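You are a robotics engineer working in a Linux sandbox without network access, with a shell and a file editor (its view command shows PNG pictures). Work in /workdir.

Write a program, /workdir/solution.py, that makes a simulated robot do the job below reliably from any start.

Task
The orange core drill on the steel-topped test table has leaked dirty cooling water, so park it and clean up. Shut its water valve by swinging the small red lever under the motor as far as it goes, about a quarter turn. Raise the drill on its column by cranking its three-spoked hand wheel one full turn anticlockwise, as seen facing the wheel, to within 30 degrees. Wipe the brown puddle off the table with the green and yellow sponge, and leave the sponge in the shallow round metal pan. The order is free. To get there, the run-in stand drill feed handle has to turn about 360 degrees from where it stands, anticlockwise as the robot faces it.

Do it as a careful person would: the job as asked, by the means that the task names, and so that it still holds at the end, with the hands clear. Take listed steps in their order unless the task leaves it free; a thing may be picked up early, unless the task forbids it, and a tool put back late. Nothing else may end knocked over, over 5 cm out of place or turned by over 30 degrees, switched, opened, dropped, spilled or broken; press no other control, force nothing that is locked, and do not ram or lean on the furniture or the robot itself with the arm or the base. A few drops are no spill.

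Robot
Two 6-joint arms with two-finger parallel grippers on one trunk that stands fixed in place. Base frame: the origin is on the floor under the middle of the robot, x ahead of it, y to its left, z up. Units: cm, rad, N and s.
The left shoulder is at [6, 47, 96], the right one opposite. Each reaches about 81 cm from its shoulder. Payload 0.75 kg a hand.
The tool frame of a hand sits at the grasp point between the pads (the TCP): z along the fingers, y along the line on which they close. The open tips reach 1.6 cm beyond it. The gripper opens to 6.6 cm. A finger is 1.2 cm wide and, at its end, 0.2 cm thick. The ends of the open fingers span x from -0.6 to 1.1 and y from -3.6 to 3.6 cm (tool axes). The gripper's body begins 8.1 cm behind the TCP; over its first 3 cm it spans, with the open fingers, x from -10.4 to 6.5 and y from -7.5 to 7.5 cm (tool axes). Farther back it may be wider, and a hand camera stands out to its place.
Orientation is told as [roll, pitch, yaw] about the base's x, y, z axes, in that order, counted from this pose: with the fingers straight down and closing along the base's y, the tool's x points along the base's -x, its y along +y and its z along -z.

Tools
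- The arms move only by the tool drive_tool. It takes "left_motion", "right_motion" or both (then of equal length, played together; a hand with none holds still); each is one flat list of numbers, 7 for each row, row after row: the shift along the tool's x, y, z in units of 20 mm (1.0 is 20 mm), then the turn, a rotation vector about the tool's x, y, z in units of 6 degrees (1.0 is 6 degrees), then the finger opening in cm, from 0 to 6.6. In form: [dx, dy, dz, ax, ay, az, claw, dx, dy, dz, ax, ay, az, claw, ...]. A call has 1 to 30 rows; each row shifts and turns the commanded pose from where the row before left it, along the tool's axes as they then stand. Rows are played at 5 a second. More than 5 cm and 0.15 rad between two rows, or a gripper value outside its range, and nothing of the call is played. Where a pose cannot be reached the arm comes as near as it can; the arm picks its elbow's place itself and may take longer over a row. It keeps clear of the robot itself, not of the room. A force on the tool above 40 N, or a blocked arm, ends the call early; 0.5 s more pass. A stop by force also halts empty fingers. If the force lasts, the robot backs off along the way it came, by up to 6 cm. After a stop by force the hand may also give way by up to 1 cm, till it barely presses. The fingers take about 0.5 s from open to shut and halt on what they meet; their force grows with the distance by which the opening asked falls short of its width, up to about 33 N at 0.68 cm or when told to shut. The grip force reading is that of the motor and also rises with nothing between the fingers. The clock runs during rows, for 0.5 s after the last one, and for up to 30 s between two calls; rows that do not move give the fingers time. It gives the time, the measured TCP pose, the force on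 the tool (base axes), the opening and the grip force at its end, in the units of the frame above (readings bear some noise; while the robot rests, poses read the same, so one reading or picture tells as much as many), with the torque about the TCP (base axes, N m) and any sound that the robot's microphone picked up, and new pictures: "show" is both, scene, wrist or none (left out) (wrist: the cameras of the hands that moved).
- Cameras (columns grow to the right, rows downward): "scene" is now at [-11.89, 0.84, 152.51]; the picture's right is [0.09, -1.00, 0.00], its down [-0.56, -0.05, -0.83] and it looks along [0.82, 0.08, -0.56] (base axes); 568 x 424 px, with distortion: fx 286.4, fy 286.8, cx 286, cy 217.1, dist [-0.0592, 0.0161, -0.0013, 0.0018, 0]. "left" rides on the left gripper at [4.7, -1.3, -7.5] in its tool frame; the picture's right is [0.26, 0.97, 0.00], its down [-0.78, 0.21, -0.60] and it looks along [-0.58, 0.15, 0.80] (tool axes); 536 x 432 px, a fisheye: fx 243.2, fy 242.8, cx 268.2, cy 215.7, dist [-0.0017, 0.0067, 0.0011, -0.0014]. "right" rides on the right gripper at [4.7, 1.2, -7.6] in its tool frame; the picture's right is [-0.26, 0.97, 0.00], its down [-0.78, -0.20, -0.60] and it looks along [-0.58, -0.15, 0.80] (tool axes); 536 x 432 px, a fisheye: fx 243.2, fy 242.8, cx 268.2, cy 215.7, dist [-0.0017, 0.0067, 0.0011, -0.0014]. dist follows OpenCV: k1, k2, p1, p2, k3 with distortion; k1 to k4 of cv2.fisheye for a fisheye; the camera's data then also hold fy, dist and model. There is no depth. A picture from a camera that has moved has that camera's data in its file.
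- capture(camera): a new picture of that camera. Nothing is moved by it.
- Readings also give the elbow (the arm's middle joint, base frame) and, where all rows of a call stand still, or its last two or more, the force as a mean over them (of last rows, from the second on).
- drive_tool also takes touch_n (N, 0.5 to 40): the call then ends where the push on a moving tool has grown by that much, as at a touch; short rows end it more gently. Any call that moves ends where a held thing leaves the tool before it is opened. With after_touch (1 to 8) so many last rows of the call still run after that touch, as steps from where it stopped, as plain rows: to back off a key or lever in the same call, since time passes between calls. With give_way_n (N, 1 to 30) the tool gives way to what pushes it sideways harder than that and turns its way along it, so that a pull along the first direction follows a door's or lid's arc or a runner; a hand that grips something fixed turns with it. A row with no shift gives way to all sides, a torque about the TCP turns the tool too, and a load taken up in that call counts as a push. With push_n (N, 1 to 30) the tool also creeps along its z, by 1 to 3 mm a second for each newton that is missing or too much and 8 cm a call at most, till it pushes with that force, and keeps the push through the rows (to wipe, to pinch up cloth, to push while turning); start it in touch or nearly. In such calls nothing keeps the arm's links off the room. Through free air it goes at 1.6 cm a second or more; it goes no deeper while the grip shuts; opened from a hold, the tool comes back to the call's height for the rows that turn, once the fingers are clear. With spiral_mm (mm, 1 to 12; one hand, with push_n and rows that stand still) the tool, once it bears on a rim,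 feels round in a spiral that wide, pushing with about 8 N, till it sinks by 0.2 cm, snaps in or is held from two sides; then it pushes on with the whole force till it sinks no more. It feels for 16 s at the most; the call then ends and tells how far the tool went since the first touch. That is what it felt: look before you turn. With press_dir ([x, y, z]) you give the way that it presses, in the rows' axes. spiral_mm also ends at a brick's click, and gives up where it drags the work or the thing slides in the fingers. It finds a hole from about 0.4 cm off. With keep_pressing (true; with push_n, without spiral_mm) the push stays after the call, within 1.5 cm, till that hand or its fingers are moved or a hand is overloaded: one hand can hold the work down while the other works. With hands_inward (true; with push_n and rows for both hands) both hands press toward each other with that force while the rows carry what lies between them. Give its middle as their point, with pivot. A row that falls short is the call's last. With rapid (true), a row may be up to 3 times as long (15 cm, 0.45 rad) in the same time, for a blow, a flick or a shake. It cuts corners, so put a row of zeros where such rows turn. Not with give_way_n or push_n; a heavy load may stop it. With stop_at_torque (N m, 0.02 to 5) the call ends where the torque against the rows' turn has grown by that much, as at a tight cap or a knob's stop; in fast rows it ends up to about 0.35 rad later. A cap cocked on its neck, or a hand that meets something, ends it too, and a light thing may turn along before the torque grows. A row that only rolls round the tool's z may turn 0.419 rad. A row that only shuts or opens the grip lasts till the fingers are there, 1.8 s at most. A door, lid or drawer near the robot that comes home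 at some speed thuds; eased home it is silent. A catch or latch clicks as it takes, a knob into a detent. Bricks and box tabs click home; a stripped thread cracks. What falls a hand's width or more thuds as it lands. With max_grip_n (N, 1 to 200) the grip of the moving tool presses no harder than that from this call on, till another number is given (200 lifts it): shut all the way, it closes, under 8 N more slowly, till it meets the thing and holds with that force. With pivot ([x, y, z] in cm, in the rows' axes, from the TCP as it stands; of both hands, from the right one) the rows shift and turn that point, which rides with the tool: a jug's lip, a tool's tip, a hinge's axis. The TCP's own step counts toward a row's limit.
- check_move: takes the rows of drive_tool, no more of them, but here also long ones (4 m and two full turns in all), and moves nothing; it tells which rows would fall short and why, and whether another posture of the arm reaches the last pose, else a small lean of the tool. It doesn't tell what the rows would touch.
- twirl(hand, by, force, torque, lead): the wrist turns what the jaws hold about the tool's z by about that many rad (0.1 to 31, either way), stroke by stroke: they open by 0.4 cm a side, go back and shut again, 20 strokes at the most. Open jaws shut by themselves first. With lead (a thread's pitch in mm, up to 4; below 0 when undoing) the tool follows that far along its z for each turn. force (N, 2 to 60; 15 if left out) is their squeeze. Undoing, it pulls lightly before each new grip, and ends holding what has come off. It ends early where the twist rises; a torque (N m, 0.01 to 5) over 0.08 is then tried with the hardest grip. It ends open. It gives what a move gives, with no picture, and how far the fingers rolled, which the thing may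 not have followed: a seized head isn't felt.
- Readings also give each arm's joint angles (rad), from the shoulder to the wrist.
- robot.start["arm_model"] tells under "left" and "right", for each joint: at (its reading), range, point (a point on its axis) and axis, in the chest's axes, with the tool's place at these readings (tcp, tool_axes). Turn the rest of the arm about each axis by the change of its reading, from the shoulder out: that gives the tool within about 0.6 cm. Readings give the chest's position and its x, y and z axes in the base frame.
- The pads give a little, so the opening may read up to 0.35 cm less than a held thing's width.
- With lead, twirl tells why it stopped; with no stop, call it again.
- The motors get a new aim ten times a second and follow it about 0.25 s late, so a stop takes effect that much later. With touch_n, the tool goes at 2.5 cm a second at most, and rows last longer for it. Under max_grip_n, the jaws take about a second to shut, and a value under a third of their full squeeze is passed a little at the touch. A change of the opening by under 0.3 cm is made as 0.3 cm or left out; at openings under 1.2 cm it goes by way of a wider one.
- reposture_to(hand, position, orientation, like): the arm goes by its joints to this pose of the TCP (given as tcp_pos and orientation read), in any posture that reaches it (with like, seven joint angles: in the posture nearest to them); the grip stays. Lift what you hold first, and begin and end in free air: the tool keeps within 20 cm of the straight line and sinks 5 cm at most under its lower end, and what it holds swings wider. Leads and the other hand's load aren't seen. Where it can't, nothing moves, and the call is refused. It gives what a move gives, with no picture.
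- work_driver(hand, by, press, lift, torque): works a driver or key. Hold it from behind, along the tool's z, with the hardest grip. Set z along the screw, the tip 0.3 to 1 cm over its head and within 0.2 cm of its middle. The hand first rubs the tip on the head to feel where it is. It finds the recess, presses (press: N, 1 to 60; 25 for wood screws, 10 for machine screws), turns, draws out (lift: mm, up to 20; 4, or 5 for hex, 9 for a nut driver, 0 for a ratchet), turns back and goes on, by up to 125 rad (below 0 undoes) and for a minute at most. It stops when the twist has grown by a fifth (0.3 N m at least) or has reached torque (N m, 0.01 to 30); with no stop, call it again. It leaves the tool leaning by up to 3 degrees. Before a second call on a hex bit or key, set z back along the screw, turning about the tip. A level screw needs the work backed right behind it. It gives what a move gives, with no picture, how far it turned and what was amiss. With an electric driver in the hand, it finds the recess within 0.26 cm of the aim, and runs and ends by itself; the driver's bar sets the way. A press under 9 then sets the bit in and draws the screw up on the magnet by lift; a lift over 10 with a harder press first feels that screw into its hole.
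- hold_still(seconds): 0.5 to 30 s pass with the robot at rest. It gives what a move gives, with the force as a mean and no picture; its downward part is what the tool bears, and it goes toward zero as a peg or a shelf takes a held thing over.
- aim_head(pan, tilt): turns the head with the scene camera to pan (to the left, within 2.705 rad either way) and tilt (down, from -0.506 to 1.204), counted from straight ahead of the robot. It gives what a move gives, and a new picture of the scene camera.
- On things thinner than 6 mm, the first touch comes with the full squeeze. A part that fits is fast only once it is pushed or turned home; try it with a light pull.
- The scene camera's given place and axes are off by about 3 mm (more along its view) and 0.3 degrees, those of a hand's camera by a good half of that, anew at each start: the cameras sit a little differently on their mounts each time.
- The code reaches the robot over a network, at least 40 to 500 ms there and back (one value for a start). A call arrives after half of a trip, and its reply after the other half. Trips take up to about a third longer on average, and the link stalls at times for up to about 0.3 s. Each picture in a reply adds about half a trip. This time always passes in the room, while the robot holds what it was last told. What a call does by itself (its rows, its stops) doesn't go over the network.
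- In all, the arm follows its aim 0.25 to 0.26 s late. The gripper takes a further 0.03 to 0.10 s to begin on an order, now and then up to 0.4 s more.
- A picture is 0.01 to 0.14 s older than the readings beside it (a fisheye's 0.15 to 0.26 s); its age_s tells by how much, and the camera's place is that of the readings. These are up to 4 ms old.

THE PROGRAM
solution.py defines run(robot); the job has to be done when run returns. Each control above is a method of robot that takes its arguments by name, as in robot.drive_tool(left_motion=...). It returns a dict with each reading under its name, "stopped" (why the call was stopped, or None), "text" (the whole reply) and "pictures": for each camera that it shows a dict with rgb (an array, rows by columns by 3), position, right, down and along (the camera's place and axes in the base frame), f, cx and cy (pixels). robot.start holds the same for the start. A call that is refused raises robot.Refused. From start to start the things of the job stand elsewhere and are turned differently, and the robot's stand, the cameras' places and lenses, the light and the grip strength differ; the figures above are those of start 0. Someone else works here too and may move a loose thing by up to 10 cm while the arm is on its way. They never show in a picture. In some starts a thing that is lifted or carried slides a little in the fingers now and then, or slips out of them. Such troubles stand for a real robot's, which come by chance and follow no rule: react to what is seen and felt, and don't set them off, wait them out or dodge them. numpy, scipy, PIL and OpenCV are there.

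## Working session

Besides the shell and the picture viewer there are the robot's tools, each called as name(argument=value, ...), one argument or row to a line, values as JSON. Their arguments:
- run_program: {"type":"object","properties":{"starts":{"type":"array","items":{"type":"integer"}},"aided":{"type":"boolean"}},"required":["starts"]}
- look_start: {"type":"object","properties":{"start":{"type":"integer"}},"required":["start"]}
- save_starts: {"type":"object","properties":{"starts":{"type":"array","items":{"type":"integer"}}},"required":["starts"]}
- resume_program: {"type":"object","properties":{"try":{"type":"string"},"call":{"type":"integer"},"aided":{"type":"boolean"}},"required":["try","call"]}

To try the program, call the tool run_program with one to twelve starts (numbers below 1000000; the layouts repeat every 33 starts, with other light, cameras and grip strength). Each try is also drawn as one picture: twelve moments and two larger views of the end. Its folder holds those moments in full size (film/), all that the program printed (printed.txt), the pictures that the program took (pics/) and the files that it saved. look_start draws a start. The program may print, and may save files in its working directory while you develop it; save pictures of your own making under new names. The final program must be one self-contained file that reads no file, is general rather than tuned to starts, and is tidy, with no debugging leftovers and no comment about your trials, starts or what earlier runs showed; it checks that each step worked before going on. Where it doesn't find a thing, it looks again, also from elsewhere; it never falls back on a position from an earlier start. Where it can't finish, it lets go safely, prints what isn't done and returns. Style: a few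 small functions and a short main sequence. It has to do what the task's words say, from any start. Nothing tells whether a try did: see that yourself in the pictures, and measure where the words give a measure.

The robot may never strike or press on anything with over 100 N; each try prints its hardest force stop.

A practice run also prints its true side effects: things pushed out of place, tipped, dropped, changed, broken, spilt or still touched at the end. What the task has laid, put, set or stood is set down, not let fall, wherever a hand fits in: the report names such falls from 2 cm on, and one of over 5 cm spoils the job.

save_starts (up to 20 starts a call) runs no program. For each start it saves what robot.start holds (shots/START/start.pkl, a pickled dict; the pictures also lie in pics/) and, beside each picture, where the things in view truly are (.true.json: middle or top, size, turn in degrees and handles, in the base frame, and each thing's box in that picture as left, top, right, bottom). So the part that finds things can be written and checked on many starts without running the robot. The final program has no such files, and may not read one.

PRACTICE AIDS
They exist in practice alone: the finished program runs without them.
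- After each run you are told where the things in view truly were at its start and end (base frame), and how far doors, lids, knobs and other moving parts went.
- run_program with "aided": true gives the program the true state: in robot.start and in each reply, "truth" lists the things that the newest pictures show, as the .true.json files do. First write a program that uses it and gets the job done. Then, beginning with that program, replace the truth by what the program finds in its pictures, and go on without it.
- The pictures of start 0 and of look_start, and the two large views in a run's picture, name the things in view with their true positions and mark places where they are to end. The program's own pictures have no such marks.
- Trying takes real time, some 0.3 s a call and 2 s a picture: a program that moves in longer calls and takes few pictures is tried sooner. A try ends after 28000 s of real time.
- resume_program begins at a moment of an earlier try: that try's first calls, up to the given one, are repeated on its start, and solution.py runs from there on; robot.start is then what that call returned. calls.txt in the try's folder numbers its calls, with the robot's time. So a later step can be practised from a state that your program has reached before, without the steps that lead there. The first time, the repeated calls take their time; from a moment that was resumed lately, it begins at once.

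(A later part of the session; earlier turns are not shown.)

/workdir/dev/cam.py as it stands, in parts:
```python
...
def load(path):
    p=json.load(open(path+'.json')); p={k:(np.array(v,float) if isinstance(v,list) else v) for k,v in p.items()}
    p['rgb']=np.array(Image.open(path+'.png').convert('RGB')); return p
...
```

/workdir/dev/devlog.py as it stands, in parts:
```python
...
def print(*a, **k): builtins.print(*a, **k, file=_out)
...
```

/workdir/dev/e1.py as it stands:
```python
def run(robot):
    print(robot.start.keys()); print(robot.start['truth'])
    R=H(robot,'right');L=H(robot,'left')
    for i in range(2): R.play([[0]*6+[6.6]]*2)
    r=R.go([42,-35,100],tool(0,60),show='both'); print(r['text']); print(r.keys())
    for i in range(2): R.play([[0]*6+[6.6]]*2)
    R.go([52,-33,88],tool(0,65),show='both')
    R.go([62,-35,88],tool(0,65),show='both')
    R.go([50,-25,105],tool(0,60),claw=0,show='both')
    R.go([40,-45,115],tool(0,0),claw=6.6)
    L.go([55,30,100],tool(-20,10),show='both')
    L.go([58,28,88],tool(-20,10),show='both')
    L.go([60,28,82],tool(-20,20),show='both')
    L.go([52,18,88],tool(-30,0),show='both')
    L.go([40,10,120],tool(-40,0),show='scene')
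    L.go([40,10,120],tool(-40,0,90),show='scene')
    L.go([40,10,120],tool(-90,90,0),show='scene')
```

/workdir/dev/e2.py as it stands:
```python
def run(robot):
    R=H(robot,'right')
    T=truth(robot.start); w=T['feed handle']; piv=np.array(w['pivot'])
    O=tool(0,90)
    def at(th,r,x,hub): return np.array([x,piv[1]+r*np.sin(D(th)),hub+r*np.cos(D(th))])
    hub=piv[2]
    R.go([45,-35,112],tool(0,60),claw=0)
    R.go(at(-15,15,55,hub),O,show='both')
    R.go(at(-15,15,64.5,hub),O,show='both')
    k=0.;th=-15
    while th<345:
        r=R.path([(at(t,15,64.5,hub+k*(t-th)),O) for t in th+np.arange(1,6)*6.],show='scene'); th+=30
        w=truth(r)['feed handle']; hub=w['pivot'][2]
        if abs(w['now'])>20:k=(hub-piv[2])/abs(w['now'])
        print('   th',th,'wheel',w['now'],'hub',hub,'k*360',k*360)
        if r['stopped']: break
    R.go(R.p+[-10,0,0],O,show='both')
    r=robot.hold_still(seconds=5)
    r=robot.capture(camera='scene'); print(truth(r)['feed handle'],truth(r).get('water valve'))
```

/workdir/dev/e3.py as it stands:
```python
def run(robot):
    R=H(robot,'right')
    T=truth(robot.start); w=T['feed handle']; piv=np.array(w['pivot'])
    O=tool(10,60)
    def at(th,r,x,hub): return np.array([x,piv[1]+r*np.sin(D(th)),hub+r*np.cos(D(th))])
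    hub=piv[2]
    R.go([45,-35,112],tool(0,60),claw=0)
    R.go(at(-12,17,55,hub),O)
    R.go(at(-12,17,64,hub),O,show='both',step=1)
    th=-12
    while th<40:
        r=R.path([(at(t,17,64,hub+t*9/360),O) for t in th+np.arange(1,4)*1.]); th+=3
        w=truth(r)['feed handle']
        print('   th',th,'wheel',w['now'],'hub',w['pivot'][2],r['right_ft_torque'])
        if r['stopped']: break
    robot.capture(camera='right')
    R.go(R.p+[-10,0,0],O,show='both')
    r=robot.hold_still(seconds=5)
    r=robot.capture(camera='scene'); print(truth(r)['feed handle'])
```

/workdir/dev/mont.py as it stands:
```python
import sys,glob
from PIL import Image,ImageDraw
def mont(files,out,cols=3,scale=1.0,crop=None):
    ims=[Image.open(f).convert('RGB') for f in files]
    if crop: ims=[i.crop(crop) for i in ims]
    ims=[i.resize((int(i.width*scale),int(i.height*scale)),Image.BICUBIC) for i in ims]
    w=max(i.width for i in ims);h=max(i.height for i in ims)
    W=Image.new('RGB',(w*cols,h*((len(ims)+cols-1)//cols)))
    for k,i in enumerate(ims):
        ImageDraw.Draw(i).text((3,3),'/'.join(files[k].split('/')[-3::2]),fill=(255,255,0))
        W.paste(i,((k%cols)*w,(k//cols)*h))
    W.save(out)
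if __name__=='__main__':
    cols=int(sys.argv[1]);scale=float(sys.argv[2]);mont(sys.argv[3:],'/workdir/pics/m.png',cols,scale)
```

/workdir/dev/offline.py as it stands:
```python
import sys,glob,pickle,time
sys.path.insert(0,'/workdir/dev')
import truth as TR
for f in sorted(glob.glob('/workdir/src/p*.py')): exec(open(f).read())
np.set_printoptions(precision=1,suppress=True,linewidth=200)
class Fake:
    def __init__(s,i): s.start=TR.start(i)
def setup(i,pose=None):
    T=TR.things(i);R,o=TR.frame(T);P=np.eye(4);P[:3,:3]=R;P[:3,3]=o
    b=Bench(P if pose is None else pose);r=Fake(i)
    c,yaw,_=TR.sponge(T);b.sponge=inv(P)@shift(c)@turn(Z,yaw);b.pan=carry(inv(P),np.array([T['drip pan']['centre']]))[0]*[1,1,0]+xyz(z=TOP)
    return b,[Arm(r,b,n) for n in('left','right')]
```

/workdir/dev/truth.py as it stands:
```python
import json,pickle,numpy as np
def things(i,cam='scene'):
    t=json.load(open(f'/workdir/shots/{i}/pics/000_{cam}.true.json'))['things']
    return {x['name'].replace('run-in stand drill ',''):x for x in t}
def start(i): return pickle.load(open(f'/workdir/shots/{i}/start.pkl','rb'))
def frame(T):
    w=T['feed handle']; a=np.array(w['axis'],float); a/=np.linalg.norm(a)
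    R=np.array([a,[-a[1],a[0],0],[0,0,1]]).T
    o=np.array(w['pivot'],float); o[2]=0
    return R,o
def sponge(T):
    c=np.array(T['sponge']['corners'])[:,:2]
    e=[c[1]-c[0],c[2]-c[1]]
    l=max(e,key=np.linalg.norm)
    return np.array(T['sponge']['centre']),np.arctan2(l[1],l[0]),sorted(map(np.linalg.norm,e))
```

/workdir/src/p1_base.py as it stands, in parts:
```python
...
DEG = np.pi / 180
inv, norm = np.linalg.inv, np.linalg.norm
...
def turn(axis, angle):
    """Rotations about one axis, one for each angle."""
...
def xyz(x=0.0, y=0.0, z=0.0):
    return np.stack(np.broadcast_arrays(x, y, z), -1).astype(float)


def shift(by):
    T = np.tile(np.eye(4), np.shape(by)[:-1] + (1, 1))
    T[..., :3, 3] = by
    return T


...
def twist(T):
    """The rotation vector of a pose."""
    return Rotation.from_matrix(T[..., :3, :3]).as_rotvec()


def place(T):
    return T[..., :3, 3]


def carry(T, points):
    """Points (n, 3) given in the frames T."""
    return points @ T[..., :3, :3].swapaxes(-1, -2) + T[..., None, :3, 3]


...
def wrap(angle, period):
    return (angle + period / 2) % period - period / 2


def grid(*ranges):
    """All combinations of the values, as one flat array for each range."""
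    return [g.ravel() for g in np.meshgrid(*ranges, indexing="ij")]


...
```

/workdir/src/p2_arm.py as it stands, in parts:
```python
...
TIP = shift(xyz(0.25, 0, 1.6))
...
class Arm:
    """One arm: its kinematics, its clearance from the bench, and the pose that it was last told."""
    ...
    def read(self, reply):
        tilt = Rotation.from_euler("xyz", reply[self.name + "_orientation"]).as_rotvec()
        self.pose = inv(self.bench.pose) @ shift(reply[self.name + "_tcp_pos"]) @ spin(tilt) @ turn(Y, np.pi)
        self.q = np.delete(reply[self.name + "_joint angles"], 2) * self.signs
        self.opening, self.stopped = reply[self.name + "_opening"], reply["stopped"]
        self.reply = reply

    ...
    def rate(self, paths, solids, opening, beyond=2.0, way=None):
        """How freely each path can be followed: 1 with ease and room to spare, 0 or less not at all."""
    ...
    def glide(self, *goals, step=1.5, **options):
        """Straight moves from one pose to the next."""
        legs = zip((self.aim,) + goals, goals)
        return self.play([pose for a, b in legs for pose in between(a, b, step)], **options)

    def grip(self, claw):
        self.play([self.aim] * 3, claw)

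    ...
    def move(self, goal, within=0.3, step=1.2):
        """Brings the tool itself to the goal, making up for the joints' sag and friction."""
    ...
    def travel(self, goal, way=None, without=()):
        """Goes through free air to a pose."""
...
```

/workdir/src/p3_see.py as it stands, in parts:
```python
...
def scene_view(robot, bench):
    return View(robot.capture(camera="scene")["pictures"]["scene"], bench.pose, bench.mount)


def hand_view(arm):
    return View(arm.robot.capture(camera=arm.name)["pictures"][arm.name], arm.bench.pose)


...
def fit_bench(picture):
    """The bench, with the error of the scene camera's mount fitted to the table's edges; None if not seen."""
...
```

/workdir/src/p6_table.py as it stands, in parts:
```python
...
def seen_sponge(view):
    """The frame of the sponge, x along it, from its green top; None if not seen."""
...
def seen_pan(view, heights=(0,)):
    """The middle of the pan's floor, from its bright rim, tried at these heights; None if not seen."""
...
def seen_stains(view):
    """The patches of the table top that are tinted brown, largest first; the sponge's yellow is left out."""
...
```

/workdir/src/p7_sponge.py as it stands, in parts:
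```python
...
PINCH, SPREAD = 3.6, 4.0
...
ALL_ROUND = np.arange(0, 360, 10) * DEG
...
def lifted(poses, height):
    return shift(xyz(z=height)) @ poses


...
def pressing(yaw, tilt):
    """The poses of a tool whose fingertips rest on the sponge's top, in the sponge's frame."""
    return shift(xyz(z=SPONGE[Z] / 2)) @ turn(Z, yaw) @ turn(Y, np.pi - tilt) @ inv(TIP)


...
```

run_program(
  starts=[2,20],
  aided=true,
)

```text
start 2: the program ran to its end; ended at 43 s after 33 calls; force stops 0; side effects: sponge tipped; picture: runs/021_start2/film.png
truly, at the start (base frame, cm): run-in stand drill water valve middle [73.3, -37.5, 92.1], turned to 80.0 degrees (shut 0.0, open 80.0); run-in stand drill feed handle middle [66.2, -29.2, 108.5], turned to 0.1 degrees (shut 0.0, open 360.0); sponge middle [70.6, 23.8, 73.6]; drip pan middle [51.5, 23.0, 73.5], turned -90.0 degrees
truly, at the end (base frame, cm): run-in stand drill water valve middle [73.3, -37.5, 92.1], turned to 80.0 degrees (shut 0.0, open 80.0); run-in stand drill feed handle middle [66.2, -29.2, 108.5], turned to 0.1 degrees (shut 0.0, open 360.0); sponge middle [65.1, 15.7, 75.3]; drip pan middle [48.8, 24.0, 73.5], turned -101.0 degrees
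truly, parts that move: run-in stand drill water valve turns from 0 (shut) to 80 (open) degrees: 80 at the start, 80 to 80 on the way, 80 at the end; run-in stand drill feed handle turns from 0 (shut) to 360 (open) degrees: 0.1 at the start, 0.1 to 0.1 on the way, 0.1 at the end; run-in stand power switch turns from 0 (shut) to 90 (open) degrees: 0 at the start, 0 to 0 on the way, 0 at the end; run-in stand volts dial turns from 0 (shut) to 180 (open) degrees: 0 at the start, 0 to 0 on the way, 0 at the end

start 20: the program ran to its end; ended at 53 s after 33 calls; force stops 0; side effects: none; picture: runs/021_start20/film.png
truly, at the start (base frame, cm): run-in stand drill water valve middle [78.3, -32.5, 92.1], turned to 80.0 degrees (shut 0.0, open 80.0); run-in stand drill feed handle middle [71.2, -24.2, 108.5], turned to 0.1 degrees (shut 0.0, open 360.0); sponge middle [73.8, 27.7, 73.6]; drip pan middle [56.5, 28.0, 73.5], turned -90.0 degrees
truly, at the end (base frame, cm): run-in stand drill water valve middle [78.3, -32.5, 92.1], turned to 80.0 degrees (shut 0.0, open 80.0); run-in stand drill feed handle middle [71.2, -24.2, 108.5], turned to 0.1 degrees (shut 0.0, open 360.0); sponge middle [73.4, 20.3, 73.6]; drip pan middle [56.3, 30.1, 73.5], turned -85.0 degrees
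truly, parts that move: run-in stand drill water valve turns from 0 (shut) to 80 (open) degrees: 80 at the start, 80 to 80 on the way, 80 at the end; run-in stand drill feed handle turns from 0 (shut) to 360 (open) degrees: 0.1 at the start, 0.1 to 0.1 on the way, 0.1 at the end; run-in stand power switch turns from 0 (shut) to 90 (open) degrees: 0 at the start, 0 to 0 on the way, 0 at the end; run-in stand volts dial turns from 0 (shut) to 180 (open) degrees: 0 at the start, 0 to 0 on the way, 0 at the end
```

```bash
cd /workdir; cat runs/021_start2/log.txt runs/021_start20/log.txt | grep -v "view " | cut -c1-200
```

```text
   sponge 9.02 x 7.06 scale 0.95 [-3.8 53.1 75.2] yaw 72
   pan [-22.9  52.8  72. ] match 0.50 rival 0.22
press 100.0 45.0 0.17418845109377862
  5.2 l travel             n18 [-4.9 53.6 82.2] lag [ 0.1 -0.4  0.3] F [-12   6   5] op 6.6 [-23  53  62  28  24 -36] sp [-4.3 53.8 73.6] 73 
  6.0 l move               n1 [-4.8 53.1 81.8] lag [ 0.  -0.3  0.1] F [-4  2  5] op 6.6 [-24  54  62  31  23 -40] sp [-4.3 53.8 73.6] 73 
   sponge 9.27 x 6.76 scale 0.96 [-4.1 53.7 75.2] yaw 72
err [-0.6  0.6  0.3]
  7.5 l grip               n3 [-4.7 53.1 81.8] lag [-0.  -0.3  0.1] F [-4  2  5] op 4.0 [-24  54  62  31  22 -41] sp [-4.3 53.8 73.6] 73 
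  8.9 l move               n4 [-5.3 53.8 77.7] lag [-0.1  0.1 -0.4] F [ 4 -3  5] op 4.0 [-23  57  65  37  18 -46] sp [-4.3 53.8 73.6] 73 
 10.4 l                    n4 [-5.1 53.8 75.9] lag [-0.3  0.  -1.1] F [-14   7  16] op 4.0 [-23  59  64  41  16 -50] sp [-4.2 53.7 73.5] 72 
 11.1 l                    n1 [-5.1 53.8 75.9] lag [-0.3  0.  -1.1] F [-13   6  14] op 4.0 [-23  59  64  41  16 -51] sp [-4.2 53.7 73.5] 72 
     want [-3.8 53.1 73.6] tip [-4.1 53.6 74.6]
 14.5 l                    n13 [-7.1 44.8 76. ] lag [-0.9 -1.1 -1.1] F [-17  15  14] op 4.0 [-33  65  52  44  27 -58] sp [-5.8 45.1 73.6] 73 
     want [-6.5 43.  73.6] tip [-6.1 44.7 74.7]
 18.0 l                    n14 [-18.3  44.2  73.9] lag [-0.7 -0.8  1. ] F [ 15 -10  -7] op 4.0 [ -40   52   84   80   23 -103] sp [-9.9 45.8 75.3] 83 
     want [-17.4  42.6  73.6] tip [-17.3  44.1  72.6]
 20.3 l                    n8 [-13.   41.6  74.5] lag [ 0.1 -0.2  0.3] F [-15  13   8] op 4.0 [-39  60  65  56  25 -76] sp [-9.8 45.7 75.2] 85 
     want [-11.4  40.7  73.6] tip [-12.1  41.5  73.2]
 22.2 l                    n6 [-14.3  37.5  74.5] lag [-0.  -0.6  0.4] F [-17  16   8] op 4.0 [-43  64  57  52  31 -74] sp [-9.7 45.7 75.3] 86 
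     want [-12.8  36.2  73.6] tip [-13.3  37.4  73.2]
 24.4 l                    n8 [-19.7  39.8  73.9] lag [-0.7 -0.9  1. ] F [ 16 -12  -7] op 4.0 [-45  55  78  71  28 -97] sp [-9.7 45.7 75.3] 86 
     want [-18.8  38.1  73.6] tip [-18.7  39.7  72.6]
 26.3 l                    n6 [-19.6  42.5  73.8] lag [0.7 0.9 1. ] F [  8 -15  -6] op 4.1 [ -43   52   85   80   23 -104] sp [-9.7 45.7 75.3] 86 
     want [-17.4  42.6  73.6] tip [-18.7  42.3  72.5]
 28.6 l                    n8 [-13.   41.6  74.6] lag [ 0.1 -0.2  0.3] F [-15  14   9] op 4.0 [-39  60  65  57  26 -76] sp [-9.7 45.7 75.3] 86 
     want [-11.4  40.7  73.6] tip [-12.1  41.5  73.3]
 30.6 l                    n6 [-14.3  37.4  74.6] lag [-0.  -0.5  0.3] F [-17  17   8] op 4.0 [-43  64  57  52  31 -74] sp [-9.7 45.7 75.3] 86 
     want [-12.8  36.2  73.6] tip [-13.4  37.3  73.2]
 32.9 l                    n8 [-19.7  39.7  73.8] lag [-0.7 -0.9  1. ] F [ 17 -12  -6] op 4.0 [-45  55  78  71  28 -98] sp [-9.7 45.7 75.3] 86 
     want [-18.8  38.1  73.6] tip [-18.8  39.6  72.5]
 35.9 l                    n12 [-22.3  30.3  74.4] lag [-0.2 -0.5  0.5] F [-13  20   8] op 4.0 [-54  64  56  55  39 -84] sp [-9.7 45.7 75.3] 86 
     want [-21.   29.   73.6] tip [-21.4  30.2  73.1]
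 37.4 l                    n4 [-26.5  31.5  75.9] lag [ 0.  -0.7  2.8] F [ 12 -17 -11] op 4.0 [-57  56  70  58  40 -90] sp [-9.7 45.7 75.3] 86 
 42.4 l travel             n21 [-44.3  76.8 115.4] lag [-0.6  0.   0.4] F [11  0  9] op 4.0 [ -1 -18  91   0 108  -1] sp [-9.7 45.7 75.3] 86 
[2360, 303, 70]
   sponge 9.53 x 6.16 scale 0.97 [-5.7 52.1 75.2] yaw -2
   pan [-22.7  52.8  72. ] match 0.55 rival 0.20
press 170.0 45.0 0.03226798285006346
  5.5 l travel             n18 [-7.1 52.4 82. ] lag [ 0.4 -0.1  0.5] F [-20   6   4] op 6.6 [-17  55  58   8  23 -11] sp [-6.2 51.8 73.6] -1 
  6.6 l move               n1 [-6.5 52.2 81.6] lag [ 0.2 -0.   0.5] F [-22   6   5] op 6.6 [-17  57  56   8  22 -11] sp [-6.2 51.8 73.6] -1 
   sponge 9.52 x 6.60 scale 0.92 [-5.9 52.1 75.2] yaw 0
err [-0.9  0.1  0.7]
  8.8 l grip               n3 [-6.4 52.2 81.7] lag [ 0.1 -0.   0.4] F [-20   8   4] op 4.0 [-17  57  56   9  22 -11] sp [-6.2 51.8 73.6] -1 
 10.8 l move               n4 [-7.6 52.3 77.8] lag [0.1 0.  0.2] F [-7  0  5] op 4.0 [-17  58  61  12  15 -14] sp [-6.2 51.8 73.6] -1 
 12.9 l                    n4 [-7.3 52.2 76.2] lag [-0.3  0.1 -1. ] F [-19   5  12] op 4.0 [-17  61  59  14  14 -17] sp [-6.  51.8 73.6] -1 
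 14.0 l                    n1 [-7.3 52.2 76.2] lag [-0.3  0.1 -1. ] F [-19   6  11] op 4.0 [-17  61  59  14  14 -16] sp [-6.  51.8 73.6] -1 
     want [-5.7 52.1 73.6] tip [-6.3 52.  74.9]
 17.8 l                    n12 [-7.6 44.3 76.2] lag [-0.7 -1.1 -1. ] F [-17  13  12] op 4.0 [-25  67  46  24  24 -31] sp [-6.  44.6 73.6] 1 
     want [-6.5 43.  73.6] tip [-6.7 44.2 75. ]
 21.0 l                    n9 [-14.6  43.8  75.8] lag [-0.9 -0.6 -0.5] F [10 -4  2] op 4.0 [-28  55  73  60  14 -71] sp [-11.9  44.1  75.1] 10 
     want [-13.6  42.9  73.6] tip [-13.6  43.6  74.5]
 24.1 l                    n9 [-15.6  36.5  75. ] lag [-0.1 -0.5  0.2] F [-15  12   7] op 4.0 [-35  62  60  47  23 -61] sp [-6.7 43.6 75. ] 4 
     want [-13.9  35.8  73.6] tip [-14.7  36.3  73.7]
 26.3 l                    n4 [-18.1  37.1  73.9] lag [-0.4 -1.   1.3] F [ 15 -10  -7] op 4.0 [-37  59  69  58  21 -75] sp [-6.6 44.4 73.6] 6 
     want [-16.7  35.9  73.6] tip [-17.2  37.   72.6]
 29.5 l                    n9 [-18.7  42.9  73.9] lag [0.4 0.4 1.4] F [  7 -10  -6] op 4.0 [-31  53  82  78  13 -90] sp [-6.6 44.4 73.6] 6 
     want [-16.4  43.   73.6] tip [-17.8  42.7  72.5]
 31.7 l                    n4 [-15.7  43.4  75.1] lag [ 0.2 -0.2  0.1] F [-12   7   8] op 4.0 [-29  55  75  61  14 -72] sp [-6.6 44.4 73.6] 6 
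     want [-13.6  42.9  73.6] tip [-14.8  43.2  73.8]
 34.9 l                    n9 [-15.5  36.5  74.9] lag [-0.2 -0.4  0.3] F [-15  13   8] op 4.0 [-35  62  60  47  23 -61] sp [-6.6 44.4 73.6] 6 
     want [-13.9  35.8  73.6] tip [-14.6  36.3  73.6]
 37.0 l                    n4 [-18.   37.1  73.9] lag [-0.5 -1.   1.3] F [ 16 -10  -7] op 4.0 [-37  59  69  58  21 -74] sp [-6.6 44.4 73.6] 6 
     want [-16.7  35.9  73.6] tip [-17.1  37.   72.6]
 40.2 l                    n9 [-18.9  42.7  73.8] lag [0.6 0.5 1.4] F [  9 -11  -7] op 4.0 [-31  53  82  78  13 -92] sp [-6.6 44.4 73.6] 6 
     want [-16.4  43.   73.6] tip [-18.   42.5  72.5]
 45.4 l                    n19 [-22.6  29.9  74.8] lag [-0.2 -0.6  0.4] F [-12  14   8] op 4.0 [-46  60  65  57  28 -78] sp [-6.6 44.4 73.6] 6 
     want [-21.   29.   73.6] tip [-21.7  29.7  73.5]
 47.6 l                    n4 [-27.   31.6  76.5] lag [ 0.2 -0.8  2.6] F [ 13 -12 -10] op 4.0 [-48  51  79  63  28 -87] sp [-6.6 44.4 73.6] 6 
 52.6 l travel             n20 [-49.2  71.4 115.8] lag [-0.8 -0.4  0.1] F [11 -1  8] op 4.0 [  1 -18  89   0 109   1] sp [-6.6 44.4 73.6] 6 
[2015]
```

View /workdir/runs/021_start2/film.png

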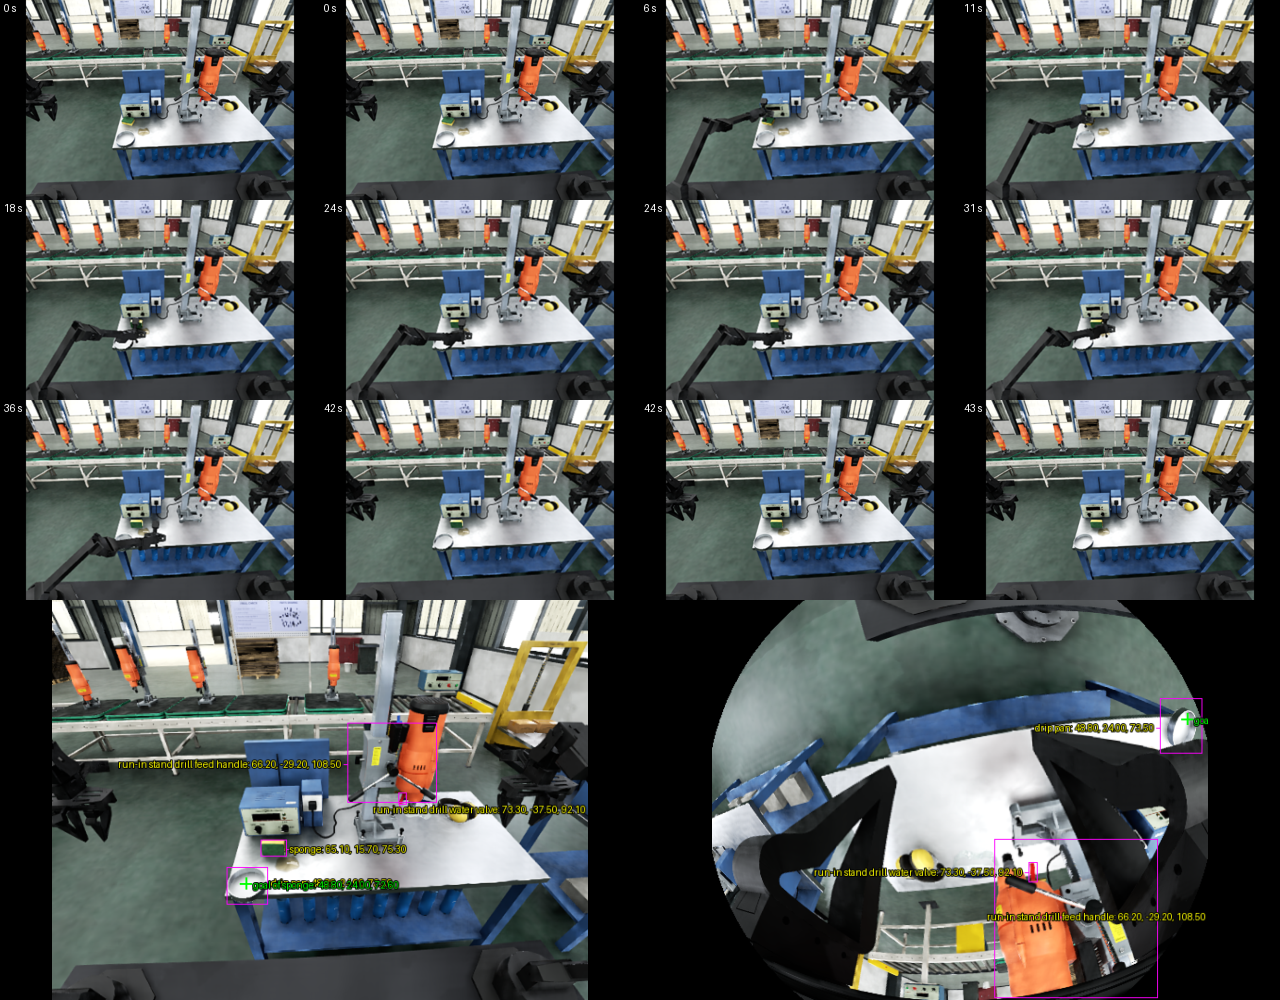

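```bash
cd /workdir; ls runs; ls dev; for d in runs/00*; do echo $d $(grep -c . $d/printed.txt) $(head -c 0 $d/printed.txt); done 2>/dev/null | head -30; grep -il "drag\|nudge\|press" dev/e*.py
```

```text
002_start1
004_start0
005_start0
006_start0
007_start0
008_start0
009_start0
010_start0
011_start0
012_start0
013_start0
014_start0
014_start20
014_start28
014_start6
015_start20
016_start0
016_start20
016_start28
016_start6
017_start0
018_start6
019_start28
020_start0
020_start12
021_start2
021_start20
a1.py
a2.py
a3.py
a4.py
b1.py
benches.pkl
cam.py
core.py
devlog.py
e1.py
e10.py
e11.py
e2.py
e3.py
e4.py
e5.py
e6.py
e7.py
e8.py
e9.py
kin.py
mk.py
mont.py
offline.py
p7_old.py
rect.py
t1.py
t10.py
t11.py
t12.py
t13.py
t14.py
t15.py
t2.py
t3.py
t4.py
t5.py
t6.py
t7.py
t8.py
t9.py
truth.py
runs/002_start1
runs/004_start0 40
runs/005_start0 7
runs/006_start0 41
runs/007_start0 48
runs/008_start0 33
runs/009_start0 56
dev/e11.py
```

```bash
cd /workdir; ls runs/002_start1 | head; grep -l "sponge" runs/0*/solution.py | head -30; for f in dev/e1.py dev/e2.py dev/e3.py dev/a*.py dev/b1.py; do echo "== $f"; grep -c sponge $f; done
```

```text
pics
runs/007_start0/solution.py
runs/008_start0/solution.py
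runs/009_start0/solution.py
runs/010_start0/solution.py
runs/011_start0/solution.py
runs/012_start0/solution.py
runs/013_start0/solution.py
runs/014_start0/solution.py
runs/014_start20/solution.py
runs/014_start28/solution.py
runs/014_start6/solution.py
runs/015_start20/solution.py
runs/016_start0/solution.py
runs/016_start20/solution.py
runs/016_start28/solution.py
runs/016_start6/solution.py
runs/017_start0/solution.py
runs/018_start6/solution.py
runs/019_start28/solution.py
runs/020_start0/solution.py
runs/020_start12/solution.py
runs/021_start2/solution.py
runs/021_start20/solution.py
== dev/e1.py
0
== dev/e2.py
0
== dev/e3.py
0
== dev/a1.py
0
== dev/a2.py
0
== dev/a3.py
0
== dev/a4.py
0
== dev/b1.py
0
```

```bash
cd /workdir; cat dev/e1.py dev/e2.py dev/e3.py | head -120; for d in 004 005 006; do head -c 2500 runs/${d}_start0/printed.txt; echo; echo ----; done
```

```text
def run(robot):
    print(robot.start.keys()); print(robot.start['truth'])
    R=H(robot,'right');L=H(robot,'left')
    for i in range(2): R.play([[0]*6+[6.6]]*2)
    r=R.go([42,-35,100],tool(0,60),show='both'); print(r['text']); print(r.keys())
    for i in range(2): R.play([[0]*6+[6.6]]*2)
    R.go([52,-33,88],tool(0,65),show='both')
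    R.go([62,-35,88],tool(0,65),show='both')
    R.go([50,-25,105],tool(0,60),claw=0,show='both')
    R.go([40,-45,115],tool(0,0),claw=6.6)
    L.go([55,30,100],tool(-20,10),show='both')
    L.go([58,28,88],tool(-20,10),show='both')
    L.go([60,28,82],tool(-20,20),show='both')
    L.go([52,18,88],tool(-30,0),show='both')
    L.go([40,10,120],tool(-40,0),show='scene')
    L.go([40,10,120],tool(-40,0,90),show='scene')
    L.go([40,10,120],tool(-90,90,0),show='scene')
def run(robot):
    R=H(robot,'right')
    T=truth(robot.start); w=T['feed handle']; piv=np.array(w['pivot'])
    O=tool(0,90)
    def at(th,r,x,hub): return np.array([x,piv[1]+r*np.sin(D(th)),hub+r*np.cos(D(th))])
    hub=piv[2]
    R.go([45,-35,112],tool(0,60),claw=0)
    R.go(at(-15,15,55,hub),O,show='both')
    R.go(at(-15,15,64.5,hub),O,show='both')
    k=0.;th=-15
    while th<345:
        r=R.path([(at(t,15,64.5,hub+k*(t-th)),O) for t in th+np.arange(1,6)*6.],show='scene'); th+=30
        w=truth(r)['feed handle']; hub=w['pivot'][2]
        if abs(w['now'])>20:k=(hub-piv[2])/abs(w['now'])
        print('   th',th,'wheel',w['now'],'hub',hub,'k*360',k*360)
        if r['stopped']: break
    R.go(R.p+[-10,0,0],O,show='both')
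    r=robot.hold_still(seconds=5)
    r=robot.capture(camera='scene'); print(truth(r)['feed handle'],truth(r).get('water valve'))
def run(robot):
    R=H(robot,'right')
    T=truth(robot.start); w=T['feed handle']; piv=np.array(w['pivot'])
    O=tool(10,60)
    def at(th,r,x,hub): return np.array([x,piv[1]+r*np.sin(D(th)),hub+r*np.cos(D(th))])
    hub=piv[2]
    R.go([45,-35,112],tool(0,60),claw=0)
    R.go(at(-12,17,55,hub),O)
    R.go(at(-12,17,64,hub),O,show='both',step=1)
    th=-12
    while th<40:
        r=R.path([(at(t,17,64,hub+t*9/360),O) for t in th+np.arange(1,4)*1.]); th+=3
        w=truth(r)['feed handle']
        print('   th',th,'wheel',w['now'],'hub',w['pivot'][2],r['right_ft_torque'])
        if r['stopped']: break
    robot.capture(camera='right')
    R.go(R.p+[-10,0,0],O,show='both')
    r=robot.hold_still(seconds=5)
    r=robot.capture(camera='scene'); print(truth(r)['feed handle'])
dict_keys(['stopped', 'text', 'clock', 'left_tcp_pos', 'left_orientation', 'left_force', 'left_ft_torque', 'left_opening', 'left_grip_force', 'left_joint angles', 'left_elbow', 'right_tcp_pos', 'right_orientation', 'right_force', 'right_ft_torque', 'right_opening', 'right_grip_force', 'right_joint angles', 'right_elbow', 'chest position', 'chest axes', 'head pan, tilt', 'truth', 'pictures', 'arm_model'])
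[{'name': 'run-in stand drill water valve', 'centre': [73.3, -32.5, 92.1], 'handles': [[73.3, -32.3, 90.8]], 'moves': 'turns', 'axis': [-1.0, 0.0, 0.0], 'pivot': [73.4, -33.0, 94.2], 'now': 80.0, 'shut_open': [0.0, 80.0]}, {'name': 'run-in stand drill feed handle', 'centre': [66.2, -24.2, 108.5], 'handles': [[63.2, -24.2, 123.5], [63.2, -37.2, 101.0], [63.2, -11.2, 101.0]], 'moves': 'turns', 'axis': [1.0, 0.0, 0.0], 'pivot': [75.0, -24.2, 108.5], 'now': 0.1, 'shut_open': [0.0, 360.0]}, {'name': 'sponge', 'centre': [65.9, 25.9, 73.6], 'corners': [[70.9, 23.9, 72.3], [69.7, 29.7, 72.3], [60.9, 27.9, 74.9], [62.1, 22.1, 72.3]], 'top_z': 75.2}, {'name': 'drip pan', 'centre': [51.5, 28.0, 73.5], 'size': [14.0, 14.0, 3.0], 'yaw': -90.0, 'tilt': 0, 'foot_top_z': [72.0, 75.0]}]
right t 1.0 cmd [ 30.1 -47.  115.8] err [-0.01  0.    0.  ] rot [0. 0. 0.] F [-0.8, 0.7, -2.1] op 6.6 0.1 q [0, -19, 0, 91, 0, 109, 0] 
right t 2.0 cmd [ 30.1 -47.  115.8] err [-0.01  0.    0.01] rot [ 0.   0.1 -0. ] F [-0.8, 0.3, -1.4] op 6.6 0.1 q [0, -19, 0, 91, 0, 109, 0] 
right t 4.5 cmd [ 42. -35. 100.] err [-0.14 -0.2   0.62] rot [ 0.7 -0.1 -1.1] F [0.0, 1.6, 5.5] op 6.6 0.0 q [33, -18, 0, 139, -85, 29, 103] 
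clock: 4.5
left_tcp_pos: [30.01, 46.95, 115.81]
left_orientation: [0.0, 0.009, 0.001]
left_force: [-0.3, 0.5, -1.1]
left_ft_torque: [-0.02, -0.24, -0.01]
left_opening: 6.6
left_grip_force: 0.1
left_joint angles: [0.002, -0.337, 0.0, 1.585, 0.0, 1.901, 0.003]
left_elbow: [1.7, 46.99, 126.32]
right_tcp_pos: [41.86, -35.2, 100.62]
right_orientation: [0.023, -1.049, -0.039]
right_force: [0.0, 1.6, 5.5]
right_ft_torque: [-0.15, -0.05, -0.41]
right_opening: 6.6
right_grip_force: 0.0
right_joint angles: [0.572, -0.307, 0.0, 2.433, -1.482, 0.501, 1.801]
right_elbow: [3.11, -48.8, 126.39]
right joints allow a turn about the tool's z of: [1.222, -4.887]
chest position: [0.01, 0.0, 96.0]
chest axes: [[1.0, 0.0, 0.0], [0.0, 1.0, 0.0], [0.0, 0.0, 1.0]]
head pan, tilt: [0.094, 0.597]
dict_keys(['stopped', 'text', 'clock', 'left_tcp_pos', 'left_orientation', 'left_force', 'left_ft_torque', 'le
----
right t 2.4 cmd [ 45. -35. 112.] err [-0.18 -0.19  0.52] rot [ 0.3 -0.1 -0.4] F [1.1, 0.1, 7.8] op 0.0 26.0 q [29, -21, 0, 118, -46, 36, 56] 
right t 4.2 cmd [ 55.  -28.1 123. ] err [-0.34 -0.1  -0.49] rot [-0.3  1.  -0.1] F [-10.7, -8.5, -5.3] op 0.0 26.2 q [33, -3, 0, 99, -98, 34, 100] 
right t 5.8 cmd [ 64.5 -28.1 123. ] err [-0.37  0.15 -0.29] rot [-0.5  0.5 -0. ] F [-16.6, -6.0, -4.4] op 0.0 25.6 q [27, 13, 0, 79, -92, 27, 92] 
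right t 7.2 cmd [ 64.5 -20.3 123. ] err [ 0.2  -6.53 -0.41] rot [-0.3  1.  -1.6] F [12.5, 8.5, 3.6] op 0.0 0.1 q [28, 16, 0, 75, -89, 30, 89] stopped in row 4 (right hand): the force on the tool passed its limit at 40 N (the readings are from after the stop); the commanded pose is now the measured one
   th 15 wheel -4.1 hub 108.6 k*360 0.0
right t 8.7 cmd [ 54.5 -20.3 123. ] err [ 0.55 -6.08 -0.6 ] rot [-0.8  1.3 -1.4] F [14.7, 8.1, 5.3] op 0.0 0.1 q [36, 0, 0, 96, -96, 37, 97] 
{'name': 'run-in stand drill feed handle', 'centre': [66.2, -24.2, 108.6], 'handles': [[63.2, -23.1, 123.6], [63.2, -37.7, 102.0], [63.2, -11.8, 100.2]], 'moves': 'turns', 'axis': [1.0, 0.0, 0.0], 'pivot': [75.0, -24.2, 108.6], 'now': -4.1, 'shut_open': [0.0, 360.0]} {'name': 'run-in stand drill water valve', 'centre': [73.3, -32.5, 92.2], 'handles': [[73.3, -32.3, 90.9]], 'moves': 'turns', 'axis': [-1.0, 0.0, 0.0], 'pivot': [73.4, -33.0, 94.3], 'now': 80.0, 'shut_open': [0.0, 80.0]}

----
right t 2.4 cmd [ 45. -35. 112.] err [-0.18 -0.19  0.52] rot [ 0.3 -0.1 -0.4] F [1.1, 0.1, 7.8] op 0.0 26.0 q [29, -21, 0, 118, -46, 36, 56] 
right t 4.4 cmd [ 55.  -27.7 125.1] err [-0.38  0.09 -0.29] rot [-0.5  0.2 -0.2] F [-13.8, -6.5, -13.4] op 0.0 26.2 q [28, 2, 0, 70, -20, 51, 22] 
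right t 6.9 cmd [ 64.  -27.7 125.1] err [-0.28  0.29 -0.24] rot [-0.3  0.3  0.4] F [-23.0, -8.6, -18.6] op 0.0 25.5 q [22, 23, 0, 39, -12, 59, 12] 
right t 8.3 cmd [ 64.  -26.9 125.1] err [-0.09 -0.1  -0.19] rot [-0.4  0.2  0.2] F [-24.2, -12.6, -18.9] op 0.0 25.5 q [23, 25, 0, 37, -13, 60, 13] 
   th -9 wheel 0.1 hub 108.5 [0.22, -0.4, 0.15]
right t 9.5 cmd [ 64.  -26.  125.3] err [ 0.2  -0.89  0.08] rot [-0.5 -0.  -0.9] F [-24.5, -16.1, -18.5] op 0.0 25.6 q [23, 27, 0, 33, -14, 62, 13] 
   th -6 wheel 0.2 hub 108.5 [0.23, -0.37, 0.21]
right t 10.8 cmd [ 64.  -25.1 125.4] err [ 0.37 -1.55  0.25] rot [-0.6 -0.4 -1.6] F [-21.9, -16.8, -16.4] op 0.0 26.1 q [23, 29, 0, 29, -15, 64, 14] 
   th -3 wheel 0.2 hub 108.5 [0.24, -0.37, 0.22]
right t 12.0 cmd [ 64.  -24.2 125.5] err [ 0.51 -2.31  0.27] rot [-1.2 -0.1 -2.2] F [-22.5, -20.4, -14.4] op 0.0 25.8 q [24, 32, 0, 23, -16, 67, 13] 
   th 0 wheel 0.2 hub 108.5 [0.29, -0.39, 0.52]
right t 13.3 cmd [ 64.  -23.3 125.6] err [ 0.61 -3.11  0.37] rot [-1.7 -0.3 -2.8] F [-15.4, -20.6, -8.1] op 0.0 25.6 q [24, 34, 0, 18, -17, 70, 13] 
   th 3 wheel 0.0 hub 108.5 [0.25, -0.31, 0.58]
right t 14.3 cmd [ 64.  -22.4 125.6] err [ 0.66 -3.91  0.44] rot [-1.7 -0.5 -3.1] F [-10.5, -20.4, -3.9] op 0.0 26.0 q [25, 35, 0, 17, -17, 70, 13] 
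   th 6 wheel -0.1 hub 108.5 [0.21, -0.23, 0.52]
right t 15.6 cmd [ 64.  -21.5 125.5] err [ 0.65 -4.74  0.52] rot [-2.  -0.9 -3.9] F [0.0, -17.3, 5.4] op 0.0 25.2 q [25, 35, 0, 16, -18, 71, 14] 
   th 9 wheel -0.3 hub 108.5 [0.15, 0.11, 0.51]
right t 16.4 cmd [ 64.  -20.7 125.4] err [ 0.67 -5.61  0.59] rot [-1.9 -1.  -4. ] F [4.2, -13.8, 10.2] op 0.0 25.9 q [25, 35, 0, 16, -19, 70, 14] 
   th 12 wheel -0.4 hub 108.5 [0.02, 0.64, 0.43]
right t 17.6 cmd [ 64.  -19.8 125.3] err [ 0.7  -6.19  0.79] rot [-1.8 -1.4 -4.4] F [-6.3, -22.8, 0.4] op 0.0 25.1 q [25, 36, 0, 15, -19, 71, 15] 
   th 15 wheel -1.4 hub 108.5 [0.22, -0.13, 0.67]
right t 18.4 cmd [ 64.  -18.9 125.1] err [ 0.69 -7.    0.98] rot [-1.8 -1.4 -4.3] F [-5.4, -21.6, 2.0] op 0.0 25.6 q [25, 36, 0, 15, -19, 71, 15] 
   th 18 wheel -1.5 hub 108.5 [0.12, 0.23, 0.45]
right t 19.7 cmd [ 64.  -18.1 124.9] err [ 0.68 -7.77  1.2 ] rot [-1.7 -1.6 -5.2] F [-5.5, -2
----
```

```bash
cd /workdir; cat > dev/t16.py <<'EOF'
exec(open('/workdir/dev/offline.py').read())
np.set_printoptions(precision=2)
L=pickle.load(open(sys.argv[1]+'/log.pkl','rb'))
for e in L[int(sys.argv[2]):int(sys.argv[3])]:
    t=e['r'].get('truth') or []; t=t['things'] if isinstance(t,dict) else t
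    T={x['name']:x for x in t}
    if 'sponge' in T: print(e['r']['clock'],place(e['pose']@TIP),carry(inv(e['bench']),np.array(T['sponge']['corners'])).tolist().__repr__()[:0],carry(inv(e['bench']),np.array(T['sponge']['corners'])).round(1).tolist(),T['sponge']['top_z'])
EOF
python3 dev/t16.py runs/021_start20 4 10; ls runs/021_start20/pics | grep left.png; python3 dev/mont.py 3 0.8 $(ls runs/021_start20/pics/*left.png | sed -n 2,7p)
```

```text
12.9 [-6.33 52.02 74.91]  [[-1.6, 48.7, 72.3], [-1.6, 54.7, 73.7], [-10.6, 54.9, 72.7], [-10.7, 48.9, 72.5]] 75.5
14.0 [-6.3  51.98 74.89]  [[-1.7, 48.7, 73.7], [-1.5, 54.7, 73.7], [-10.6, 54.9, 72.7], [-10.7, 48.9, 72.5]] 75.5
17.8 [-6.68 44.16 74.95]  [[-1.4, 41.8, 72.4], [-1.5, 47.8, 72.8], [-10.6, 47.6, 72.6], [-10.4, 41.3, 74.6]] 75.5
21.0 [-13.61  43.61  74.47]  [[-8.8, 41.4, 77.7], [-8.7, 47.7, 77.3], [-15.9, 46.5, 72.9], [-14.7, 40.3, 73.3]] 79.9
24.1 [-14.69  36.33  73.67]  [[-2.0, 40.6, 74.5], [-2.5, 47.1, 74.5], [-11.4, 46.5, 75.5], [-10.9, 40.0, 75.5]] 78.0
26.3 [-17.2   36.98  72.6 ]  [[-1.8, 41.9, 74.9], [-2.5, 47.8, 74.9], [-11.4, 46.9, 72.3], [-10.8, 40.9, 74.9]] 75.2
000_left.png
005_left.png
008_left.png
012_left.png
014_left.png
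017_left.png
020_left.png
022_left.png
025_left.png
027_left.png
030_left.png
032_left.png
035_left.png
038_left.png
```

View /workdir/pics/m.png

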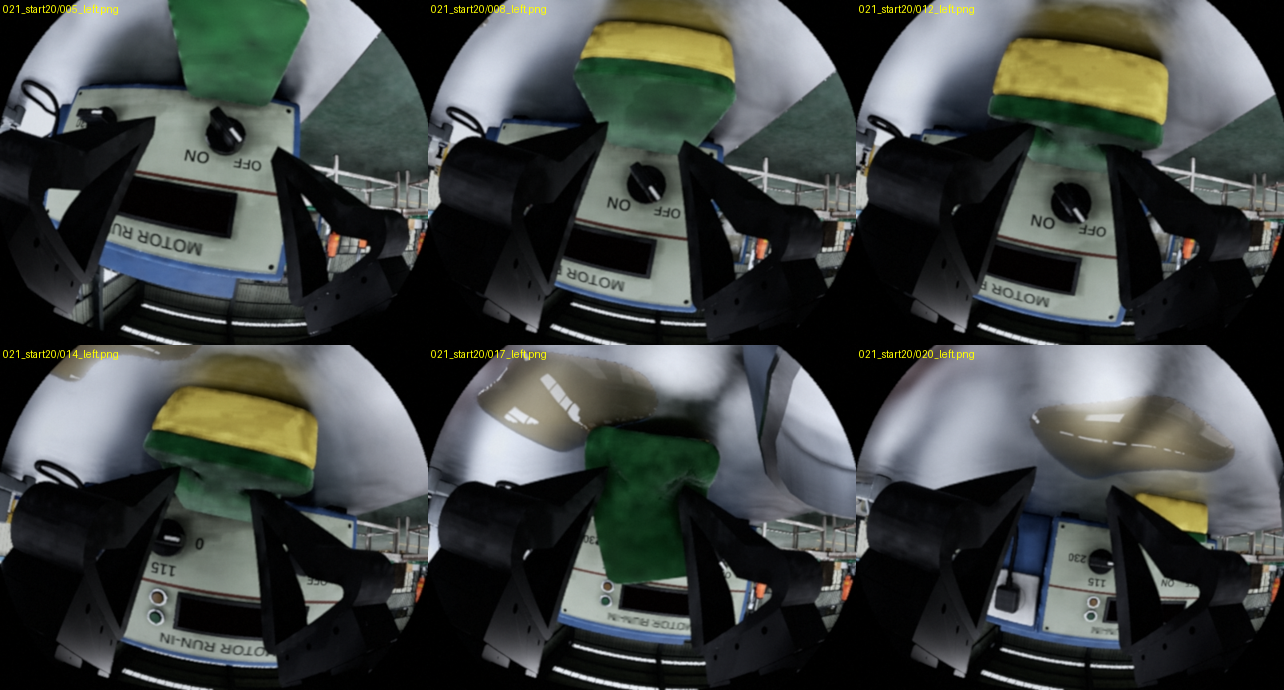

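```bash
cd /workdir; cat > dev/e12.py <<'EOF'
def run(robot):
    bench=fit_bench(robot.start['pictures']['scene'])
    arms=[Arm(robot,bench,n) for n in('left','right')]
    arm=min(arms,key=lambda a:norm(place(a.shoulder)[:2]-[-15,50]))
    view=scene_view(robot,bench)
    bench.sponge,bench.pan,puddle=seen_sponge(view),seen_pan(view),seen_stains(view)[0]
    S=bench.sponge
    solids=bench.solids(without=['sponge'])
    d=place(S)-place(arm.shoulder);phi=wrap(twist(S)[2]-np.arctan2(d[1],d[0]),np.pi)
    pinch=abs(phi)>80*DEG
    frames=S@turn(Z,np.linspace(0,0 if pinch else -np.sign(phi)*60*DEG,5))
    if not pinch: frames=shift(xyz(np.linspace(0,-2,5)))@frames
    yaw,tilt=grid(ALL_ROUND,np.array([35] if pinch else [25,35,45])*DEG)
    P=pressing(yaw,tilt)
    w=arm.rate(np.r_[[lifted(S,5)],frames][None]@P[:,None],solids,SPREAD,beyond=-2);k=w.argmax();press=P[k]
    print('press',yaw[k]/DEG,tilt[k]/DEG,w[k],'phi',phi/DEG)
    look=S@press@shift(xyz(z=-6))
    arm.travel(lifted(look,1))
    arm.move(look,0.5)
    seen=seen_sponge(hand_view(arm))
    err=shift(place(seen)-place(S));print('err',place(err))
    path=err@frames@press
    arm.grip(5.0 if pinch else SPREAD)
    arm.move(lifted(path[0],0.5),0.4)
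    hand_view(arm)
    down=shift(xyz(z=-4.5 if pinch else -1.7))
    arm.glide(down@path[0],step=0.7)
    hand_view(arm)
    if pinch:
        for c in (3.5,2,0):
            arm.grip(c);print('   grip',arm.reply[arm.name+'_grip_force']);hand_view(arm)
        arm.move(lifted(path[0],2),0.7);print('   grip',arm.reply[arm.name+'_grip_force']);hand_view(arm)
        arm.glide(shift(xyz(-4,-8))@arm.aim);hand_view(arm);scene_view(robot,bench)
        arm.move(shift(xyz(-4,-8,-1))@path[0],0.7);hand_view(arm)
        arm.grip(5.0)
    else:
      for p,f in zip(path[1:],frames[1:]):
        arm.glide(down@p,step=1.2);print('     want',place(f),wrap(twist(f)[2],np.pi)/DEG,'tip',place(arm.pose@TIP))
        hand_view(arm)
    arm.move(lifted(arm.pose,5),1.0)
    hand_view(arm)
EOF
python3 dev/mk.py e12.py
```

```text
(no output)
```

run_program(
  starts=[17,3],
  aided=true,
)

```text
start 17: the program ran to its end; ended at 38 s after 27 calls; force stops 0; side effects: sponge was laid on the spill, not wiped over it; picture: runs/022_start17/film.png
truly, at the start (base frame, cm): run-in stand drill water valve middle [73.3, -32.5, 92.1], turned to 80.0 degrees (shut 0.0, open 80.0); run-in stand drill feed handle middle [66.2, -24.2, 108.5], turned to 0.1 degrees (shut 0.0, open 360.0); sponge middle [65.2, 29.7, 73.6]; drip pan middle [51.5, 28.0, 73.5], turned -90.0 degrees
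truly, at the end (base frame, cm): run-in stand drill water valve middle [73.3, -32.5, 92.1], turned to 80.0 degrees (shut 0.0, open 80.0); run-in stand drill feed handle middle [66.2, -24.2, 108.5], turned to 0.1 degrees (shut 0.0, open 360.0); sponge middle [65.1, 29.8, 73.6]; drip pan middle [51.5, 28.0, 73.5], turned -90.0 degrees; run-in stand power switch middle [73.8, 27.9, 77.8], turned to 0.0 degrees (shut 0.0, open 90.0); run-in stand volts dial middle [73.8, 16.2, 77.8], turned to 0.0 degrees (shut 0.0, open 180.0); run-in stand drill plug middle [79.8, 4.0, 86.0], turned -90.0 degrees
truly, parts that move: run-in stand drill water valve turns from 0 (shut) to 80 (open) degrees: 80 at the start, 80 to 80 on the way, 80 at the end; run-in stand drill feed handle turns from 0 (shut) to 360 (open) degrees: 0.1 at the start, 0.1 to 0.1 on the way, 0.1 at the end; run-in stand power switch turns from 0 (shut) to 90 (open) degrees: 0 at the start, 0 to 0 on the way, 0 at the end; run-in stand volts dial turns from 0 (shut) to 180 (open) degrees: 0 at the start, 0 to 0 on the way, 0 at the end

start 3: the program ran to its end; ended at 23 s after 20 calls; force stops 0; side effects: sponge was laid on the spill, not wiped over it; picture: runs/022_start3/film.png
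truly, at the start (base frame, cm): run-in stand drill water valve middle [73.3, -32.5, 92.1], turned to 80.0 degrees (shut 0.0, open 80.0); run-in stand drill feed handle middle [66.2, -24.2, 108.5], turned to 0.1 degrees (shut 0.0, open 360.0); sponge middle [67.8, 31.3, 73.6]; drip pan middle [51.5, 28.0, 73.5], turned -90.0 degrees
truly, at the end (base frame, cm): run-in stand drill water valve middle [73.3, -32.5, 92.1], turned to 80.0 degrees (shut 0.0, open 80.0); run-in stand drill feed handle middle [66.2, -24.2, 108.5], turned to 0.1 degrees (shut 0.0, open 360.0); sponge middle [65.8, 32.4, 73.6]; drip pan middle [51.5, 28.0, 73.5], turned -90.0 degrees; run-in stand power switch middle [73.8, 27.9, 77.8], turned to 0.0 degrees (shut 0.0, open 90.0); run-in stand volts dial middle [73.8, 16.2, 77.8], turned to 0.0 degrees (shut 0.0, open 180.0); run-in stand drill plug middle [79.8, 4.0, 86.0], turned -90.0 degrees
truly, parts that move: run-in stand drill water valve turns from 0 (shut) to 80 (open) degrees: 80 at the start, 80 to 80 on the way, 80 at the end; run-in stand drill feed handle turns from 0 (shut) to 360 (open) degrees: 0.1 at the start, 0.1 to 0.1 on the way, 0.1 at the end; run-in stand power switch turns from 0 (shut) to 90 (open) degrees: 0 at the start, 0 to 0 on the way, 0 at the end; run-in stand volts dial turns from 0 (shut) to 180 (open) degrees: 0 at the start, 0 to 0 on the way, 0 at the end
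```

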